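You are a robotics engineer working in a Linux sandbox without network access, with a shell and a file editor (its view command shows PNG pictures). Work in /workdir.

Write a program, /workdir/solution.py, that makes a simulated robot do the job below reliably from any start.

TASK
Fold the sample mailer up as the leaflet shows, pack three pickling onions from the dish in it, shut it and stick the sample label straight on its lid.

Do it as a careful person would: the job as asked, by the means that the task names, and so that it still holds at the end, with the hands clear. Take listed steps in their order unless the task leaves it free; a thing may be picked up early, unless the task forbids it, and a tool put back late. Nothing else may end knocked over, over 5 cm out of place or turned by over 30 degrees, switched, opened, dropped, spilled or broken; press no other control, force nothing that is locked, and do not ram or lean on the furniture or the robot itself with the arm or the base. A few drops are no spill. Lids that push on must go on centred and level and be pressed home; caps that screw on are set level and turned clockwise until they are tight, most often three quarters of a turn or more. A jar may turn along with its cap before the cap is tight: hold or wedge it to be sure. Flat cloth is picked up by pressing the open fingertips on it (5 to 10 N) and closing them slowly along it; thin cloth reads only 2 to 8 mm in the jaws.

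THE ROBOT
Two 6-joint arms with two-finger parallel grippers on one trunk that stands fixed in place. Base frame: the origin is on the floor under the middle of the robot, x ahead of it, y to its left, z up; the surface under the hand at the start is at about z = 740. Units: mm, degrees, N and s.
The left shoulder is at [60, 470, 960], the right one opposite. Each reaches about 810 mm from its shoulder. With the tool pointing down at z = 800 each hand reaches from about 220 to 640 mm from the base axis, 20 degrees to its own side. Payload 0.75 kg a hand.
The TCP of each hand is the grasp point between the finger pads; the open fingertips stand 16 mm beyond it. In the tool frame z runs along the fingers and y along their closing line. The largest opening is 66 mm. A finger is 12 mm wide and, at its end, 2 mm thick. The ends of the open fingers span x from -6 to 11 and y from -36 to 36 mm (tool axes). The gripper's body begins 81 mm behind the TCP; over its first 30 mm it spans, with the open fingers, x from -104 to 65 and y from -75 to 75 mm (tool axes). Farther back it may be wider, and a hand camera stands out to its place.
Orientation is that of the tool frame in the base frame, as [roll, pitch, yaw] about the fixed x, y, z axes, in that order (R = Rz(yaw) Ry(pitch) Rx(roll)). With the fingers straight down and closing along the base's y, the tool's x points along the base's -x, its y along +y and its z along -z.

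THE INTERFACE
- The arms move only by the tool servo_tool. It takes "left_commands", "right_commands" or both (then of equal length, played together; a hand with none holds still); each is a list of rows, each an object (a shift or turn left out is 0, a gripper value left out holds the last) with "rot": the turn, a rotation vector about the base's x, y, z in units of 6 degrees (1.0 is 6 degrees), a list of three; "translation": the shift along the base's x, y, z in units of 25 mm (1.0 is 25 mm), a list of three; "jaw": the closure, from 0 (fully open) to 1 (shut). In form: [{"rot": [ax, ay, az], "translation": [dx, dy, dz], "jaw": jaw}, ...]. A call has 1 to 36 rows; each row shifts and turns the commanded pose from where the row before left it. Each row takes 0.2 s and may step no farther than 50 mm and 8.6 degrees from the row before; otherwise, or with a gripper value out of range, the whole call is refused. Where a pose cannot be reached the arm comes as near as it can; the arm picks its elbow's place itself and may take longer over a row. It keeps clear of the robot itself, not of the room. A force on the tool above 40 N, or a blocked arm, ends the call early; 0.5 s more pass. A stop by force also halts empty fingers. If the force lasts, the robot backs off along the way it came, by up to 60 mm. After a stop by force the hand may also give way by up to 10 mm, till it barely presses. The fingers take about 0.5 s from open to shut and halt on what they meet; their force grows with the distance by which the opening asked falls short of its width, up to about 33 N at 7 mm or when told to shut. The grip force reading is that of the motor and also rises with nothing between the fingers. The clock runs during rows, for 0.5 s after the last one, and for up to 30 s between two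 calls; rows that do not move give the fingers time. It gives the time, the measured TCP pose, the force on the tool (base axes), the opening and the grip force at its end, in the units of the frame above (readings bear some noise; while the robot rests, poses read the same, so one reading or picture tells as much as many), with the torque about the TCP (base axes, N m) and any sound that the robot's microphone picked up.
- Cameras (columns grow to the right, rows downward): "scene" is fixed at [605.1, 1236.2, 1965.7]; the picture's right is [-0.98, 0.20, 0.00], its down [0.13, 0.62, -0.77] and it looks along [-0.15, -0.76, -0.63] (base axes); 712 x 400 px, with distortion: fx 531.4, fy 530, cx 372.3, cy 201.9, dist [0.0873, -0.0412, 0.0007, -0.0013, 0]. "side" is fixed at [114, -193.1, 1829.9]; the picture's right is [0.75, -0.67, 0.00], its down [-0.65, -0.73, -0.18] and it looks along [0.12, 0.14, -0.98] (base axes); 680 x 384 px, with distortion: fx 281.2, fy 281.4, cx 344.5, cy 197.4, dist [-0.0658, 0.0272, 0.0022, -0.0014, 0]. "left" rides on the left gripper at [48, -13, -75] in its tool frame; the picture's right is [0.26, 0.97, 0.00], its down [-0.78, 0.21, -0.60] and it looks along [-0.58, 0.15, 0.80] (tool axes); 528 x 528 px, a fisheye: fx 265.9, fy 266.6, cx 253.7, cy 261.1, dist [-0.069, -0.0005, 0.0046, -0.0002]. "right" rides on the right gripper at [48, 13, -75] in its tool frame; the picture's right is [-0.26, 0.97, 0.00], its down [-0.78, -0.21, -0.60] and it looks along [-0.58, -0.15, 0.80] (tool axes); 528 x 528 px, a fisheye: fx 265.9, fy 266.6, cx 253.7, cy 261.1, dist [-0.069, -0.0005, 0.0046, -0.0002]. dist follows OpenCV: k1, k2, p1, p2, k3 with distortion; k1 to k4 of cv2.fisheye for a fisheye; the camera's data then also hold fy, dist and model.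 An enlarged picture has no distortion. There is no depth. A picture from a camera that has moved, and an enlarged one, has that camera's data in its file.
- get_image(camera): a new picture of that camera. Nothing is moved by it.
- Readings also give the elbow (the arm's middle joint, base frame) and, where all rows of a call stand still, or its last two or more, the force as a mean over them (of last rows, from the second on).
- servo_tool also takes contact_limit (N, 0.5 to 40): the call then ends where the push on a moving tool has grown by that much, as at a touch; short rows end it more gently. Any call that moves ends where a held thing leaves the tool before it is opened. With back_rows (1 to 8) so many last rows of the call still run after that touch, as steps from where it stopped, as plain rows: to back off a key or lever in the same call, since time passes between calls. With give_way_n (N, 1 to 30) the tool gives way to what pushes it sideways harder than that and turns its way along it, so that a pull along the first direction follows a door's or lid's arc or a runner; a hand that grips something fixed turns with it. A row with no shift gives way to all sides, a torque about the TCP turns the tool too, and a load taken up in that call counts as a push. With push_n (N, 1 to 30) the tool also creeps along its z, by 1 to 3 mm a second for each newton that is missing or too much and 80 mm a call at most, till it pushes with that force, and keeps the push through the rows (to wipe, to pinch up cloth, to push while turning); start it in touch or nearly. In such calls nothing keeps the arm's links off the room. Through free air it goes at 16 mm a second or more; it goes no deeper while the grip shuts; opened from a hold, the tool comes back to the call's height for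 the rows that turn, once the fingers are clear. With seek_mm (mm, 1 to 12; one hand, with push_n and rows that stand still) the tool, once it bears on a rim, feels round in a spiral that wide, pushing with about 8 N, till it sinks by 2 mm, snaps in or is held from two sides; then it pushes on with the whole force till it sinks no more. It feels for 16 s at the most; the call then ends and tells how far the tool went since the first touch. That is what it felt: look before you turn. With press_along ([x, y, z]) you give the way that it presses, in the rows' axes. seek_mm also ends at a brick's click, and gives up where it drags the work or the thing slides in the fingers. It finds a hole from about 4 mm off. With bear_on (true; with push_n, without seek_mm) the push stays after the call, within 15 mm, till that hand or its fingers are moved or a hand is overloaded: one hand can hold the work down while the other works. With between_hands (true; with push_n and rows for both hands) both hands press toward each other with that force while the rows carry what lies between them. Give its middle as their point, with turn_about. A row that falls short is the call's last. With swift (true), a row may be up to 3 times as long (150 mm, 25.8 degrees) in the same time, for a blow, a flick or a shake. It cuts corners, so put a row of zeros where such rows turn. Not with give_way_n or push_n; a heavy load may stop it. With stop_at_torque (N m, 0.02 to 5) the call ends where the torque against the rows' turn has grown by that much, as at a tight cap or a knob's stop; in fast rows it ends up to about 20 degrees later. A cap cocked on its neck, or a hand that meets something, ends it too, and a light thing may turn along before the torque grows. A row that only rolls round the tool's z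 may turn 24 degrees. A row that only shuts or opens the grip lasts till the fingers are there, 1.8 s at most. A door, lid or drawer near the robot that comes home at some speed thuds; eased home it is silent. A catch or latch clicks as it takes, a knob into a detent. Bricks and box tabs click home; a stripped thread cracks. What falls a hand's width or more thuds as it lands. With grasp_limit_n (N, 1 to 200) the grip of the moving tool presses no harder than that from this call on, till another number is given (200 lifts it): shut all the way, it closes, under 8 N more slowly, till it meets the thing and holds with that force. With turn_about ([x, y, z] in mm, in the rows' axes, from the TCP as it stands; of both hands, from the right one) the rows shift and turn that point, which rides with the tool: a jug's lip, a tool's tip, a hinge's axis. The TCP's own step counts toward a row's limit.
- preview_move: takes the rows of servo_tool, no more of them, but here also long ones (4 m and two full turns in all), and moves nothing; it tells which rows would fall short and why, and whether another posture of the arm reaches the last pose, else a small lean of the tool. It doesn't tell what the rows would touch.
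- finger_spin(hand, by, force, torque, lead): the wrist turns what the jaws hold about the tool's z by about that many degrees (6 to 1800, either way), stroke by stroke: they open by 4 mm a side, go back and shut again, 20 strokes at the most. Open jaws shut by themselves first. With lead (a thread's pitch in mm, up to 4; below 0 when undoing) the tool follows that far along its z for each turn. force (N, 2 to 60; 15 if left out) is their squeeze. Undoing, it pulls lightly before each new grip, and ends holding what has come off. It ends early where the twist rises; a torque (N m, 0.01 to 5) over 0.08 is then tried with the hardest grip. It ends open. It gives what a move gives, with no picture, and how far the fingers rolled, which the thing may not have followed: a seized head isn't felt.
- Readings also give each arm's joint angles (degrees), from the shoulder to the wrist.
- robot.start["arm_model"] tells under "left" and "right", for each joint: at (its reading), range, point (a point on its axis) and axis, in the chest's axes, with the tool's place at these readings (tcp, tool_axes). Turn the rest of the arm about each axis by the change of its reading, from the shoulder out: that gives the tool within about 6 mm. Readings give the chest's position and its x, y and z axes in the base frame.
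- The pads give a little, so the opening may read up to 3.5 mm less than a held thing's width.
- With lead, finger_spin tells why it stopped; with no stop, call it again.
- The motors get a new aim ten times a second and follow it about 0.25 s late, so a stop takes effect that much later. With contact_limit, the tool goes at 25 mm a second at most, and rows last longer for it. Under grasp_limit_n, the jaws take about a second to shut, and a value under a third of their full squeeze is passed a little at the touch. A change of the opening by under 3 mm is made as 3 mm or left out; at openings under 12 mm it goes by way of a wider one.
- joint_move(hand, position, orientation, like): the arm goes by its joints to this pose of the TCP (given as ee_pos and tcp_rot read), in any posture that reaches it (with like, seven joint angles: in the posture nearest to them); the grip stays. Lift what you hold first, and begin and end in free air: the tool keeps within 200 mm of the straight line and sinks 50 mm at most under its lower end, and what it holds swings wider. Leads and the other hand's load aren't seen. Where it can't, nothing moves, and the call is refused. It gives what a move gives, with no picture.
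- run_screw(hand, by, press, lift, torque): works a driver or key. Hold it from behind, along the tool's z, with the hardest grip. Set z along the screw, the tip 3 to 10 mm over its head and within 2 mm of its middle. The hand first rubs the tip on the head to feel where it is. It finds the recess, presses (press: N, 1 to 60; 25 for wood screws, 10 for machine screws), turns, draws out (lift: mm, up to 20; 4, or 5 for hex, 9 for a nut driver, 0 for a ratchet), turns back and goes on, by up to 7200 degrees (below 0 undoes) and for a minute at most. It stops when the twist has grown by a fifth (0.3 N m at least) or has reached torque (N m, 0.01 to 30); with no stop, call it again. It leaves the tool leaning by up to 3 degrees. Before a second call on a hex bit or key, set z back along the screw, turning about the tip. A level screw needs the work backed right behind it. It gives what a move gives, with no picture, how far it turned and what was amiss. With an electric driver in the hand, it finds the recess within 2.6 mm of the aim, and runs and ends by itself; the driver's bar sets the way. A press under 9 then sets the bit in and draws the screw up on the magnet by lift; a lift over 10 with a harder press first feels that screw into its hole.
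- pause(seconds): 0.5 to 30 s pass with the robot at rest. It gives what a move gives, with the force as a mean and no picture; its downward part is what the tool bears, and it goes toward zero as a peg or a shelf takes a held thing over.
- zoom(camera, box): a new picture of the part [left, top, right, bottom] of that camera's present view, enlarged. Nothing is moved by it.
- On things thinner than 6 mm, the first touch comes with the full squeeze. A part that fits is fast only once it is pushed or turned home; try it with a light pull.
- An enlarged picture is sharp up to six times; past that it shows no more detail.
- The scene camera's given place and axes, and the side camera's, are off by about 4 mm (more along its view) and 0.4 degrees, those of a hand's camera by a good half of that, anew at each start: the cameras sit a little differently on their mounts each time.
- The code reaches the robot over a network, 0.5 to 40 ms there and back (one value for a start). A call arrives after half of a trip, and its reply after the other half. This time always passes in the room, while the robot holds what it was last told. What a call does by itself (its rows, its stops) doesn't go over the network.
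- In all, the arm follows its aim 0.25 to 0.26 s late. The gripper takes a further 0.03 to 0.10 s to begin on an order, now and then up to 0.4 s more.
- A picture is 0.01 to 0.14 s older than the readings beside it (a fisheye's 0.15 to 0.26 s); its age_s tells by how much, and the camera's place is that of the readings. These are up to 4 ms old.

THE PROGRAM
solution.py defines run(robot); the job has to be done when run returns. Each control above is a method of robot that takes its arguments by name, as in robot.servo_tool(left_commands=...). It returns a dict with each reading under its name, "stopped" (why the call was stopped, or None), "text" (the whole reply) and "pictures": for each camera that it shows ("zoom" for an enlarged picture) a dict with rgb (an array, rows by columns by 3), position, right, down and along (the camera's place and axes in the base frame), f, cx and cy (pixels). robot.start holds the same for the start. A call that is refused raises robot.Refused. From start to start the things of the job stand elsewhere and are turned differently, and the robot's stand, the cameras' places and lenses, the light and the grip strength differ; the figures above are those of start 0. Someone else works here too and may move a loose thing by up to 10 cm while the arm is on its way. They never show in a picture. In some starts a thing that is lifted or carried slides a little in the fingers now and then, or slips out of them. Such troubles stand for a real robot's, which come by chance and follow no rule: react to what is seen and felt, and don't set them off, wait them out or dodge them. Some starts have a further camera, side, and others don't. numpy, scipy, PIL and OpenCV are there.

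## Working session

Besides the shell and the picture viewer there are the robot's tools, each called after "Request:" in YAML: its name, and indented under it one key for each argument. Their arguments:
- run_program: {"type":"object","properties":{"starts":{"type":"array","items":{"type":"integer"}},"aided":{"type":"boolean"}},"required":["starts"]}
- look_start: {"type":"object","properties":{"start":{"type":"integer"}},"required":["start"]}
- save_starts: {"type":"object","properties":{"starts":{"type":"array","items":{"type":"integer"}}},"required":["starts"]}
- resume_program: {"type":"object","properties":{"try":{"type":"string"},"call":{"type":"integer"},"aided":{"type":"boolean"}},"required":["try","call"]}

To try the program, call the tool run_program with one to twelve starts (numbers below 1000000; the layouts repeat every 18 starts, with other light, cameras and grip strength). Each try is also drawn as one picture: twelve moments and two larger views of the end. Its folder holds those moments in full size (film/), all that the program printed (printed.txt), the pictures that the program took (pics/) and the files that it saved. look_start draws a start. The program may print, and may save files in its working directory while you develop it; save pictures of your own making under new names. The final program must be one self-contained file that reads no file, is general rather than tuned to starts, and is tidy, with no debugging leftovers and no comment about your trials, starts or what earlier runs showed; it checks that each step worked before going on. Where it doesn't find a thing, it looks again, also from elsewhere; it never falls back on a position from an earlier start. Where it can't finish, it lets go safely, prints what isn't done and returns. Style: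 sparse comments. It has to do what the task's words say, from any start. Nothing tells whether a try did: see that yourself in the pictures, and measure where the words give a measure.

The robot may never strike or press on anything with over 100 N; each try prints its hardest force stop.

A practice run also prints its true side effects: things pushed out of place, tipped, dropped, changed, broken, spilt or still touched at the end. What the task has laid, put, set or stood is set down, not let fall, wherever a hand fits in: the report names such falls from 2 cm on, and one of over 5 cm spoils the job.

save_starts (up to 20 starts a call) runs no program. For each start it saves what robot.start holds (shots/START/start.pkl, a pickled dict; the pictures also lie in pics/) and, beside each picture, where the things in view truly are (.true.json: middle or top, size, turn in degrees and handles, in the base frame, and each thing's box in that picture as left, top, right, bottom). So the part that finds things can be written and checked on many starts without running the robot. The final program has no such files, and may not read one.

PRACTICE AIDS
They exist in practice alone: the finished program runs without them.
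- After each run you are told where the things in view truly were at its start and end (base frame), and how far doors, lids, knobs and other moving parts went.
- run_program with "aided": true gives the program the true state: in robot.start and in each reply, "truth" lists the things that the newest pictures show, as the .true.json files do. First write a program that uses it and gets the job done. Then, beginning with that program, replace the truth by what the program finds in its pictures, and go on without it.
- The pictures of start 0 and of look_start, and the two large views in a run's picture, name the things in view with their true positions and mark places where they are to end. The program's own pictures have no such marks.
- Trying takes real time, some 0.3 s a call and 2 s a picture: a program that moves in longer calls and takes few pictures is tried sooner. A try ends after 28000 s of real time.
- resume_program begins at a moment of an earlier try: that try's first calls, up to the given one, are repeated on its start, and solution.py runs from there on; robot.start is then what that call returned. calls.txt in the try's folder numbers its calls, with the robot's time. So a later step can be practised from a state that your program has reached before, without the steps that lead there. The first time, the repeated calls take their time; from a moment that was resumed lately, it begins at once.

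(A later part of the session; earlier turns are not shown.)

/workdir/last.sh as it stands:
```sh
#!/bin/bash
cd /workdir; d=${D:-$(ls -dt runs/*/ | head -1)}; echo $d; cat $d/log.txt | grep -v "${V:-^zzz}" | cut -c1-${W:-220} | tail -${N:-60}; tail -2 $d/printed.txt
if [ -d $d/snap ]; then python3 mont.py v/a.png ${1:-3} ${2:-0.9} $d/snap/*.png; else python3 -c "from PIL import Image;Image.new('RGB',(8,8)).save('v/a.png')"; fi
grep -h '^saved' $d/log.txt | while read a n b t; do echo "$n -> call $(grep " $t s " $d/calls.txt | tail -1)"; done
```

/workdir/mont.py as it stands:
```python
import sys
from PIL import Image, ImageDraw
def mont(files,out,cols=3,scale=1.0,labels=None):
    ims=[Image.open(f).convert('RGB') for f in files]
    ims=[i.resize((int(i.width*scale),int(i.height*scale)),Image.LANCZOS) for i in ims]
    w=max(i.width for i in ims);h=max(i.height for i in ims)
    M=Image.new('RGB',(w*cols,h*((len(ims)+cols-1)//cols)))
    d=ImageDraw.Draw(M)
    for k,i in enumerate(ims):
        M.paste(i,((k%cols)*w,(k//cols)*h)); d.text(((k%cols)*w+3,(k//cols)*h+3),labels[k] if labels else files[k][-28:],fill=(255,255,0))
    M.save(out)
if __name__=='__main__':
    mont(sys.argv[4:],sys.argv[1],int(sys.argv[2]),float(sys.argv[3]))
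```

```bash
cd /workdir && W=150 ./last.sh 3 1.2
```

```text
runs/082_start7/
open w 32 g 0.0 err [-0.3 -0.8 -1.9] outerL=90 topL=75 innerL=104 front=88 back=nan at [424, -65, 742, -83, 0] r:rail-wingR 4
Roff w 32 g 0.0 err [ 0.1 -0.8 -0.4] outerL=90 topL=76 innerL=103 front=88 back=nan at [424, -66, 741, -84, 0] 
saved s11 t 507.4
over w 29 g 0.1 err [ 0.1 -0.1 -0.7] outerL=90 topL=76 innerL=103 front=88 back=nan at [424, -66, 741, -84, 0] 
   touch left [6.8 6.5] xy [ 1.1 -0.6] [-6.5  5.   9.1]
HEARD heard: click, click ['stopped', 'text', 'time', 'heard', 'truth', 'pictures']
8 w 30 g 0.9 err [ 0.3  0.9 -0.2] outerL=90 topL=80 innerL=99 front=88 back=nan at [425, -67, 742, -84, 0] 
18 w 30 g 0.8 err [-0.9  1.2 -1.7] outerL=90 topL=95 innerL=86 front=88 back=nan at [425, -67, 744, -84, 2] 
24 w 30 g 0.4 err [-1.1  1.1 -1.7] outerL=90 topL=95 innerL=85 front=88 back=nan at [425, -67, 745, -84, 2] 
off w 29 g 0.1 err [1.9 2.  3.1] outerL=90 topL=95 innerL=85 front=88 back=nan at [423, -64, 742, -84, 0] 
later w 29 g 0.0 err [2.7 2.2 6.2] outerL=90 topL=95 innerL=85 front=88 back=nan at [423, -64, 742, -84, 0] 
s11 -> call 356 507.4 s servo_tool
```

View /workdir/v/a.png

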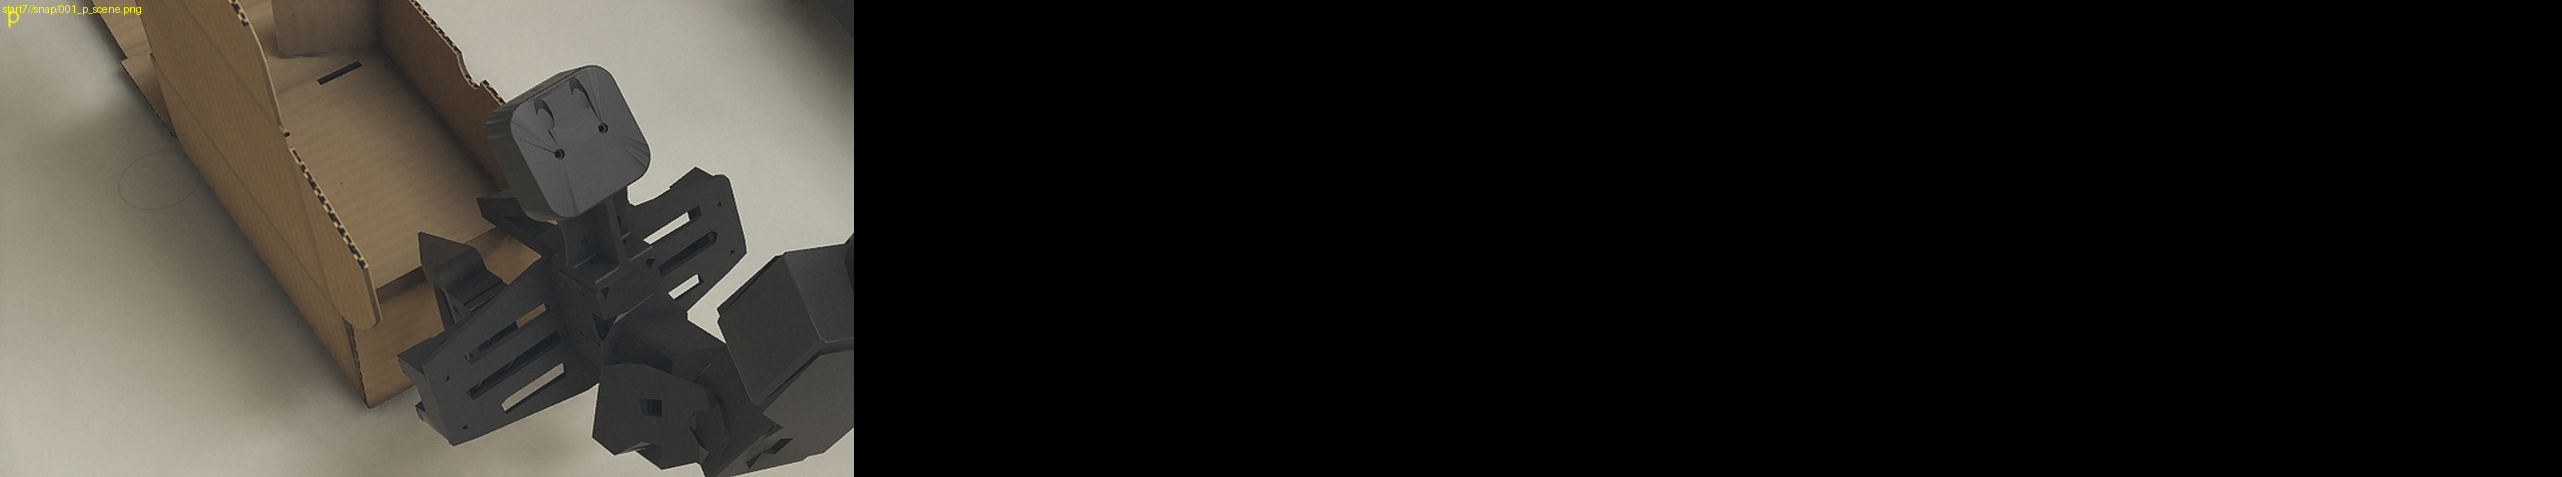

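```bash
cd /workdir; ls; wc -l src/*.py exp/dev.py; cat mk.sh last.sh
```

```text
clr.py
dbg.py
dry.py
exp
geo.py
last.sh
lib.py
mk.sh
mont.py
pics
runs
shots
sim2.py
solution.py
src
start0
summ.py
t.py
v
   74 src/a_head.py
   68 src/b_cam.py
   87 src/c_model.py
  203 src/d_fit.py
  168 src/e_arm.py
  107 src/f_rig.py
  147 src/g_job.py
  144 src/h_fold.py
  139 exp/dev.py
 1137 total
#!/bin/bash
cd /workdir; cat src/*.py "$@" > solution.py; cat src/*.py > lib.py; python3 -c "import ast;ast.parse(open('solution.py').read())"
#!/bin/bash
cd /workdir; d=${D:-$(ls -dt runs/*/ | head -1)}; echo $d; cat $d/log.txt | grep -v "${V:-^zzz}" | cut -c1-${W:-220} | tail -${N:-60}; tail -2 $d/printed.txt
if [ -d $d/snap ]; then python3 mont.py v/a.png ${1:-3} ${2:-0.9} $d/snap/*.png; else python3 -c "from PIL import Image;Image.new('RGB',(8,8)).save('v/a.png')"; fi
grep -h '^saved' $d/log.txt | while read a n b t; do echo "$n -> call $(grep " $t s " $d/calls.txt | tail -1)"; done
```

```bash
cd /workdir; cat src/a_head.py src/b_cam.py src/c_model.py src/d_fit.py
```

```text
"""Fold the sample mailer, pack three onions in it, shut it and label it."""
import re

import cv2
import numpy as np
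from scipy import ndimage
from scipy.optimize import least_squares
from scipy.spatial.transform import Rotation, Slerp

TABLE = 740.0
X, Y, Z = np.eye(3)


class Failed(Exception):
    pass


class OutOfReach(Failed):
    pass


def vec(*a):
    return np.array(a, float)


def unit(v):
    v = np.asarray(v, float)
    return v / np.linalg.norm(v)


def turn(axis, degrees):
    return Rotation.from_rotvec(unit(axis) * np.radians(degrees)).as_matrix()


def rotvec(R):
    return np.degrees(Rotation.from_matrix(R).as_rotvec())


def from_rotvec(v):
    return Rotation.from_rotvec(np.radians(v)).as_matrix()


def pose(R=np.eye(3), p=(0, 0, 0)):
    T = np.eye(4)
    T[:3, :3], T[:3, 3] = R, p
    return T


def apply(T, P):
    return np.asarray(P, float) @ T[:3, :3].T + T[:3, 3]


def inv(T):
    return pose(T[:3, :3].T, -T[:3, :3].T @ T[:3, 3])


def wrap(a):
    return (a + 180) % 360 - 180


def sin(a):
    return np.sin(np.radians(a))


def cos(a):
    return np.cos(np.radians(a))


def aim(z, x):
    """Tool axes with the fingers along z and the camera's side toward x."""
    z = unit(z)
    x = unit(x - np.dot(x, z) * z)
    return np.column_stack([x, np.cross(z, x), z])


class View:
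    """A picture with its camera."""

    def __init__(self, picture):
        self.rgb = picture["rgb"]
        axes = np.column_stack([picture["right"], picture["down"], picture["along"]])
        self.T = pose(Rotation.from_matrix(axes).as_matrix(), picture["position"])
        self.f = vec(picture["f"], picture.get("fy", picture["f"]))
        self.c = vec(picture["cx"], picture["cy"])
        self.k = picture.get("dist")
        self.fisheye = picture.get("model") == "fisheye"

    def project(self, P, T=None):
        q = apply(inv(self.T if T is None else T), P)
        x, y, z = q[..., 0], q[..., 1], q[..., 2]
        k = self.k
        if self.fisheye:
            r = np.hypot(x, y) + 1e-9
            t = np.minimum(np.arctan2(r, z), 1.6)
            s = t * t
            g = t * (1 + s * (k[0] + s * (k[1] + s * (k[2] + s * k[3])))) / r
            u, v = x * g, y * g
        else:
            z = np.maximum(z, 1e-3)
            u, v = np.clip(x / z, -1.8, 1.8), np.clip(y / z, -1.8, 1.8)
            if k is not None:
                s = u * u + v * v
                g = 1 + np.minimum(s, 2) * (k[0] + np.minimum(s, 2) * k[1])
                u, v = (u * g + 2 * k[2] * u * v + k[3] * (s + 2 * u * u),
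                        v * g + k[2] * (s + 2 * v * v) + 2 * k[3] * u * v)
        return np.stack([u, v], -1) * self.f + self.c

    def rays(self, pixels, T=None):
        q = (np.asarray(pixels, float).reshape(-1, 2) - self.c) / self.f
        if self.fisheye:
            k, d = self.k, np.linalg.norm(q, axis=1) + 1e-9
            t = d.copy()
            for _ in range(12):
                s = t * t
                t = d / (1 + s * (k[0] + s * (k[1] + s * (k[2] + s * k[3]))))
            r = np.column_stack([q * (np.sin(t) / d)[:, None], np.cos(t)])
        else:
            if self.k is not None:
                q = cv2.undistortPoints(q[:, None], np.eye(3), np.array(self.k, float))[:, 0]
            r = np.column_stack([q, np.ones(len(q))])
            r /= np.linalg.norm(r, axis=1)[:, None]
        return r @ (self.T if T is None else T)[:3, :3].T

    def on_level(self, pixels, z):
        r, o = self.rays(pixels), self.T[:3, 3]
        return o + r * ((z - o[2]) / r[:, 2])[:, None]

    def inside(self, uv, margin=3):
        h, w = self.rgb.shape[:2]
        ok = (uv[..., 0] > margin) & (uv[..., 0] < w - 1 - margin)
        ok &= (uv[..., 1] > margin) & (uv[..., 1] < h - 1 - margin)
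        if self.fisheye:
            ok &= np.linalg.norm((uv - self.c) / self.f, axis=-1) < 0.98
        return ok


def sample(image, uv):
    uv = np.asarray(uv, np.float32)
    flat = uv.reshape(-1, uv.shape[-2], 2)
    out = cv2.remap(image, flat[..., 0], flat[..., 1], cv2.INTER_LINEAR)
    return out.reshape(uv.shape[:-1] + image.shape[2:])


CARD = 3.0


def blank_panels():
    """Panels of the flat blank: parent, a point on the crease, the way out, outline."""
    def both(half):
        return half + [(-u, v) for u, v in half[::-1]]

    notch = [(10 * cos(a), -121.4 + 10 * sin(a)) for a in (0, 30, 60, 89)]
    panels = {
        "base": (None, (0, 0), (0, 1), both([(98.3, -56.5), (98.3, 56.5)])),
        "front": ("base", (0, -56.5), (0, -1), both(notch[::-1] + [(95, -121.4), (95, -56.5)])),
        "back": ("base", (0, 56.5), (0, 1), both([(95, 56.5), (95, 121.4)])),
        "lid": ("back", (0, 121.4), (0, 1), both([(87.3, 121.4), (87.3, 231.2)])),
        "tuck": ("lid", (0, 231.2), (0, 1), both(
            [(82.3, 231.2), (82.3, 268), (80.3, 277), (76, 283), (70, 287.5), (62, 289.3)])),
    }
    ear = [(95, 58.8), (143.5, 58.8), (147, 62), (147, 103), (123.5, 117.6), (95, 119)]
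    wing = [(87.3, 123), (101.7, 126.7), (113.3, 133.7), (123.3, 143), (135, 156.3),
            (142.5, 170), (142.5, 203.5), (87.3, 223.3)]
    for s, side in ((1, "R"), (-1, "L")):
        for name, parent, u, outline in (
                ("outer", "base", 98.3, [(98.3, -57.7), (163.2, -57.7), (163.2, 57.7), (98.3, 57.7)]),
                ("top", "outer" + side, 163.2, [(163.2, -54), (170.1, -53.6), (170.1, 53.6), (163.2, 54)]),
                ("inner", "top" + side, 170.1, [(170.1, -53.6), (234.3, -50.7), (234.3, 50.7), (170.1, 53.6)]),
                ("backear", "back", 95, ear),
                ("frontear", "front", 95, [(a, -b) for a, b in ear[::-1]]),
                ("wing", "lid", 87.3, wing)):
            panels[name + side] = (parent, (s * u, 0), (s, 0), [(s * a, b) for a, b in outline[::s]])
    return panels


PANELS = blank_panels()
CREASES = list(PANELS)[1:]


def panel_frames(angles):
    """Where each panel lies in the mailer's frame (u right, v back, w up from the table)."""
    frames = {"base": pose(p=(0, 0, CARD / 2))}
    for name in CREASES:
        parent, at, out, _ = PANELS[name]
        c, s = cos(angles.get(name, 0)), sin(angles.get(name, 0))
        d, p = vec(*out, 0), vec(*at, 0)
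        R = np.eye(3) + (c - 1) * (np.outer(d, d) + np.outer(Z, Z)) + s * (np.outer(Z, d) - np.outer(d, Z))
        frames[name] = frames[parent] @ pose(R, p - R @ p)
    return frames


def in_outline(name, q, margin=0.0):
    mask = OUTLINE_DEPTH[name]
    i = np.clip(np.rint(q[..., 1] + 130).astype(int), 0, mask.shape[0] - 1)
    j = np.clip(np.rint(q[..., 0] + 245).astype(int), 0, mask.shape[1] - 1)
    return mask[i, j] > margin


def outline_depth(outline):
    mask = np.zeros((430, 490), np.uint8)
    cv2.fillPoly(mask, [np.rint((np.array(outline) + (245, 130)) * 16).astype(np.int32)], 1, shift=4)
    return (ndimage.distance_transform_edt(mask) - ndimage.distance_transform_edt(1 - mask)).astype(np.float32)


OUTLINE_DEPTH = {name: outline_depth(p[3]) for name, p in PANELS.items()}


def edge_points(step=5.0):
    """Points along the panels' borders: panel, place, outward normal, and the panel beyond, if any."""
    rows = []
    for k, (name, (parent, _, _, outline)) in enumerate(PANELS.items()):
        outline = np.array(outline, float)
        joined = [n for n, p in PANELS.items() if p[0] == name or n == parent]
        for a, b in zip(outline, np.roll(outline, -1, 0)):
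            length = np.linalg.norm(b - a)
            if length < 4.5:
                continue
            n = vec(b[1] - a[1], a[0] - b[0]) / length
            count = max(1, int(length / step))
            for t in (np.arange(count) + 0.5) / count:
                p = a + t * (b - a)
                beyond = [list(PANELS).index(m) for m in joined if in_outline(m, p + 2 * n)]
                rows.append((k, *p, 0, *n, 0, beyond[0] if beyond else -1))
    rows = np.array(rows)
    return rows[:, 0].astype(int), rows[:, 1:4], rows[:, 4:7], rows[:, 7].astype(int)


EDGE_PANEL, EDGE_AT, EDGE_OUT, EDGE_BEYOND = edge_points()


class Shot(View):
    """A view prepared for finding card in it, with what is known of its camera's error."""

    def __init__(self, picture, source=None, sigma=(0.7, 0.2)):
        super().__init__(picture)
        self.given, self.source, self.sigma = self.T, source, np.repeat(sigma, 3)
        self.state = source.state() if source else None
        self.place()
        self.balance()

    def place(self):
        """Puts the camera where the calibration of its source says."""
        self.start, self.pivot, self.basis = self.given, self.given[:3, 3], None
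        if self.source:
            self.start, self.pivot, self.basis = self.source.camera(self.given, self.state)
        self.T, self.error = self.start, np.zeros(6)

    def balance(self):
        grid = np.mgrid[190:620:8, -480:480:8, TABLE:TABLE + 1].reshape(3, -1).T
        uv = self.project(grid)
        rgb = cv2.GaussianBlur(self.rgb.astype(np.float32), (0, 0), 0.7)
        seen = sample(rgb, uv[None])[0][self.inside(uv)]
        if len(seen) < 30:
            seen = rgb[::8, ::8].reshape(-1, 3)
        seen = seen[seen[:, 2] >= np.percentile(seen[:, 2], 97) * 0.75]
        self.colour = c = rgb / np.maximum(np.median(seen, 0), 1)
        self.light = c.mean(2)
        self.warm = c[..., 0] - c[..., 2]
        soft = cv2.GaussianBlur(c, (0, 0), 0.8)
        self.ratio = 2 * (soft[..., 0] - soft[..., 2]) / (soft[..., 0] + soft[..., 2] + 0.08)
        self.card = np.clip((self.ratio - 0.2) / 0.16, 0, 1)
        self.clear = (1 - self.card) * np.clip((self.light - 0.33) / 0.12, 0, 1)

    def moved(self, error):
        R = from_rotvec(error[3:])
        return pose(R, self.pivot + error[:3] - R @ self.pivot) @ self.start


class Mailer:
    """Where the mailer stands and how far each crease is folded."""

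    def __init__(self, x, y, yaw, angles=None):
        self.place = vec(x, y, yaw)
        self.angles = dict.fromkeys(CREASES, 0.0)
        self.angles.update(angles or {})

    def copy(self):
        return Mailer(*self.place, self.angles)

    @property
    def T(self):
        return pose(turn(Z, self.place[2]), (*self.place[:2], TABLE))

    def frames(self):
        T = self.T
        return np.array([T @ F for F in panel_frames(self.angles).values()])


def first_hit(frames, origin, points, skip):
    """For each line of sight, the nearest panel crossed and how far along (1 is at the point)."""
    near, which = np.full(len(points), np.inf), np.full(len(points), -1)
    for k, name in enumerate(PANELS):
        to_panel = inv(frames[k])
        o = apply(to_panel, origin)
        d = apply(to_panel, points) - o
        t = -o[2] / np.where(np.abs(d[:, 2]) < 1e-9, 1e-9, d[:, 2])
        hit = (t > 0) & (t < near) & (skip != k) & in_outline(name, o + d * t[:, None])
        near[hit], which[hit] = t[hit], k
    return near, which


def visible_edges(shot, frames):
    """Model edges in view: panel, point on it, pixel, pixel normal, whether on the outline."""
    eye = shot.T[:3, 3]
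    facing = np.einsum("ki,ki->k", frames[:, :3, 2], eye - frames[:, :3, 3])
    F = frames[EDGE_PANEL]
    local = EDGE_AT + np.outer(np.sign(facing)[EDGE_PANEL] * CARD / 2, Z)
    crease = EDGE_BEYOND >= 0
    local[crease] += EDGE_OUT[crease] * 1.0
    P = np.einsum("kij,kj->ki", F[:, :3, :3], local) + F[:, :3, 3]
    out = np.einsum("kij,kj->ki", F[:, :3, :3], EDGE_OUT)
    along = np.cross(F[:, :3, 2], out)
    uv = shot.project(P)
    t = shot.project(P + along * 0.5) - uv
    n = np.column_stack([t[:, 1], -t[:, 0]]) / (np.linalg.norm(t, axis=1)[:, None] + 1e-9)
    spread = np.einsum("ki,ki->k", n, shot.project(P + out) - uv)
    n *= np.sign(spread)[:, None]
    distance = np.linalg.norm(P - eye, axis=1)
    near, _ = first_hit(frames, eye, P - out * 2, EDGE_PANEL)
    ok = shot.inside(uv, 6) & ((1 - near) * distance < 4) & (np.abs(spread) > 0.1)
    ok &= np.abs(facing[EDGE_PANEL]) / distance > 0.12
    beside = eye + shot.rays(uv + n * 5) * distance[:, None]
    near, behind = first_hit(frames, eye, beside, EDGE_PANEL)
    near2, _ = first_hit(frames, eye, eye + shot.rays(uv + n * 2.5) * distance[:, None], EDGE_PANEL)
    outline = (behind < 0) & ~np.isfinite(near2)
    bent = np.einsum("ki,ki->k", F[:, :3, 2], frames[behind][:, :3, 2]) < 0.9
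    gap = np.abs(np.einsum("ki,ki->k", frames[behind][:, :3, 2], P - frames[behind][:, :3, 3]))
    inner = (behind >= 0) & ((gap > 7) | (crease & bent & (behind == EDGE_BEYOND)))
    outline &= ~crease | (np.einsum("ki,ki->k", F[:, :3, 2], frames[EDGE_BEYOND][:, :3, 2]) < 0.9)
    ok &= outline | inner
    return EDGE_PANEL[ok], local[ok], uv[ok], n[ok], outline[ok]


def find_edges(shot, uv, n, outline, reach):
    """How far along each normal the edge shows in the picture, and how surely."""
    d = np.arange(-reach - 7, reach + 8)
    side = np.column_stack([-n[:, 1], n[:, 0]])
    line = uv[:, None] + n[:, None] * d[None, :, None]
    valid = shot.inside(line, 1)
    stack = np.dstack([shot.card, shot.clear, shot.warm, np.log(shot.colour[..., 0] + 0.05)])
    profile = sum(sample(stack, line + side[:, None] * k) for k in (-1.5, 0, 1.5)) / 3
    card, clear, warm, red = np.moveaxis(profile, -1, 0)

    def window(a, first, last):
        return sum(np.roll(a, -k, 1) for k in range(first, last + 1)) / (last - first + 1)

    fall = (np.roll(warm, 1, 1) - np.roll(warm, -1, 1)) / (window(warm, -4, -2).clip(0.03) + 0.02)
    rim = window(card * valid, -4, -2) * window(clear * valid, 3, 5) * np.clip(fall, 0, 1) / 0.4
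    step = np.abs(np.roll(red, 1, 1) - np.roll(red, -1, 1))
    fold = window(card * valid, -5, -2) * window(card * valid, 2, 5) * np.clip(step / 0.16, 0, 1.5) * 0.7
    score = np.where(outline[:, None], rim, fold)[:, 6:-6]
    d = d[6:-6]
    best = np.argmax(np.minimum(score[:, 1:-1], 1) * (1 - 0.5 * (d[1:-1] / (reach + 1.0)) ** 2)
                     + 0.01 * score[:, 1:-1], 1) + 1
    k = np.arange(len(uv))
    for _ in range(2):
        best = np.clip(best + np.argmax([score[k, best + j] for j in (-1, 0, 1)], 0) - 1, 1, len(d) - 2)
    a, b, c = score[k, best - 1], score[k, best], score[k, best + 1]
    shift = np.clip(0.5 * (c - a) / np.maximum(2 * b - a - c, 1e-6), -0.5, 0.5)
    weight = np.clip((b - 0.25) / 0.35, 0, 1) * np.where(outline, 1, 0.5)
    return d[best] + shift, weight


def fit(mailer, shots, place_sigma=(5, 5, 2), free=None, reaches=(24, 14, 8, 4, 3), learn=False):
    """Moves the model and the cameras till the edges match. free: crease -> doubt in degrees."""
    free = free or {}
    names = list(free)
    count = 3 + len(names)
    prior = np.r_[mailer.place, [mailer.angles[c] for c in names], np.zeros(6 * len(shots))]
    sigma = np.concatenate([place_sigma, list(free.values())] + [s.sigma for s in shots])
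    spread = np.diag(sigma ** 2.0)
    bases = {}
    for i, shot in enumerate(shots):
        if shot.source:
            B = bases.setdefault(shot.source, np.zeros((len(sigma), shot.basis.shape[1])))
            B[count + 6 * i:count + 6 * i + 6] = shot.basis
    for source, B in bases.items():
        spread += B @ source.spread @ B.T
    stiffness = np.linalg.inv(spread)
    x = np.concatenate([prior[:count]] + [s.error for s in shots])

    def model(x):
        return Mailer(*x[:3], {**mailer.angles, **dict(zip(names, x[3:count]))})

    def world(frames, panel, local):
        F = frames[panel]
        return np.einsum("kij,kj->ki", F[:, :3, :3], local) + F[:, :3, 3]

    for reach in reaches:
        frames = model(x).frames()
        nudged = [model(x + 0.05 * e).frames() for e in np.eye(len(x))[:count]]
        rows = []
        for i, shot in enumerate(shots):
            mine = slice(count + 6 * i, count + 6 * i + 6)
            shot.T = shot.moved(x[mine])
            panel, local, uv, n, outline = visible_edges(shot, frames)
            shot.matches = None
            if not len(uv):
                continue
            d, w = find_edges(shot, uv, n, outline, reach)
            J = np.zeros((len(uv), len(x)))
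            for j in range(count):
                J[:, j] = np.sum(n * (shot.project(world(nudged[j], panel, local)) - uv), 1) / 0.05
            P = world(frames, panel, local)
            for j, e in enumerate(np.eye(6)):
                J[:, mine.start + j] = np.sum(n * (shot.project(P, shot.moved(x[mine] + 0.05 * e)) - uv), 1) / 0.05
            shot.matches = (uv, n, d, w, outline, panel)
            rows.append((J, d, w))
        if not rows:
            break
        J, d, w = (np.concatenate(a) for a in zip(*rows))
        step = np.zeros(len(x))
        for scale in (0.6, 0.4, 0.25, 0.25):
            scale = max(reach * scale, 1.0)
            W = w / (1 + ((d - J @ step) / scale) ** 2) ** 2 / (9 + 2 * scale ** 2)
            H = J.T @ (J * W[:, None]) + stiffness
            step = np.linalg.solve(H, J.T @ (W * d) + stiffness @ (prior - x))
        x = x + step
    found = model(x)
    found.doubt = dict(zip(["x", "y", "yaw"] + names, np.sqrt(np.diag(np.linalg.inv(H))))) if rows else {}
    found.support = float(np.sum(w * (np.abs(d - J @ step) < 1.5))) if rows else 0.0
    found.cost = float((x - prior) @ stiffness @ (x - prior))
    for i, shot in enumerate(shots):
        shot.error = x[count + 6 * i:count + 6 * i + 6]
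        shot.T = shot.moved(shot.error)
    if learn and rows:
        for source, B in bases.items():
            gain = source.spread @ B.T @ stiffness
            source.errors = source.errors + gain @ (x - prior)
            source.spread = source.spread - gain @ (spread - np.linalg.inv(H)) @ gain.T
    return found
```

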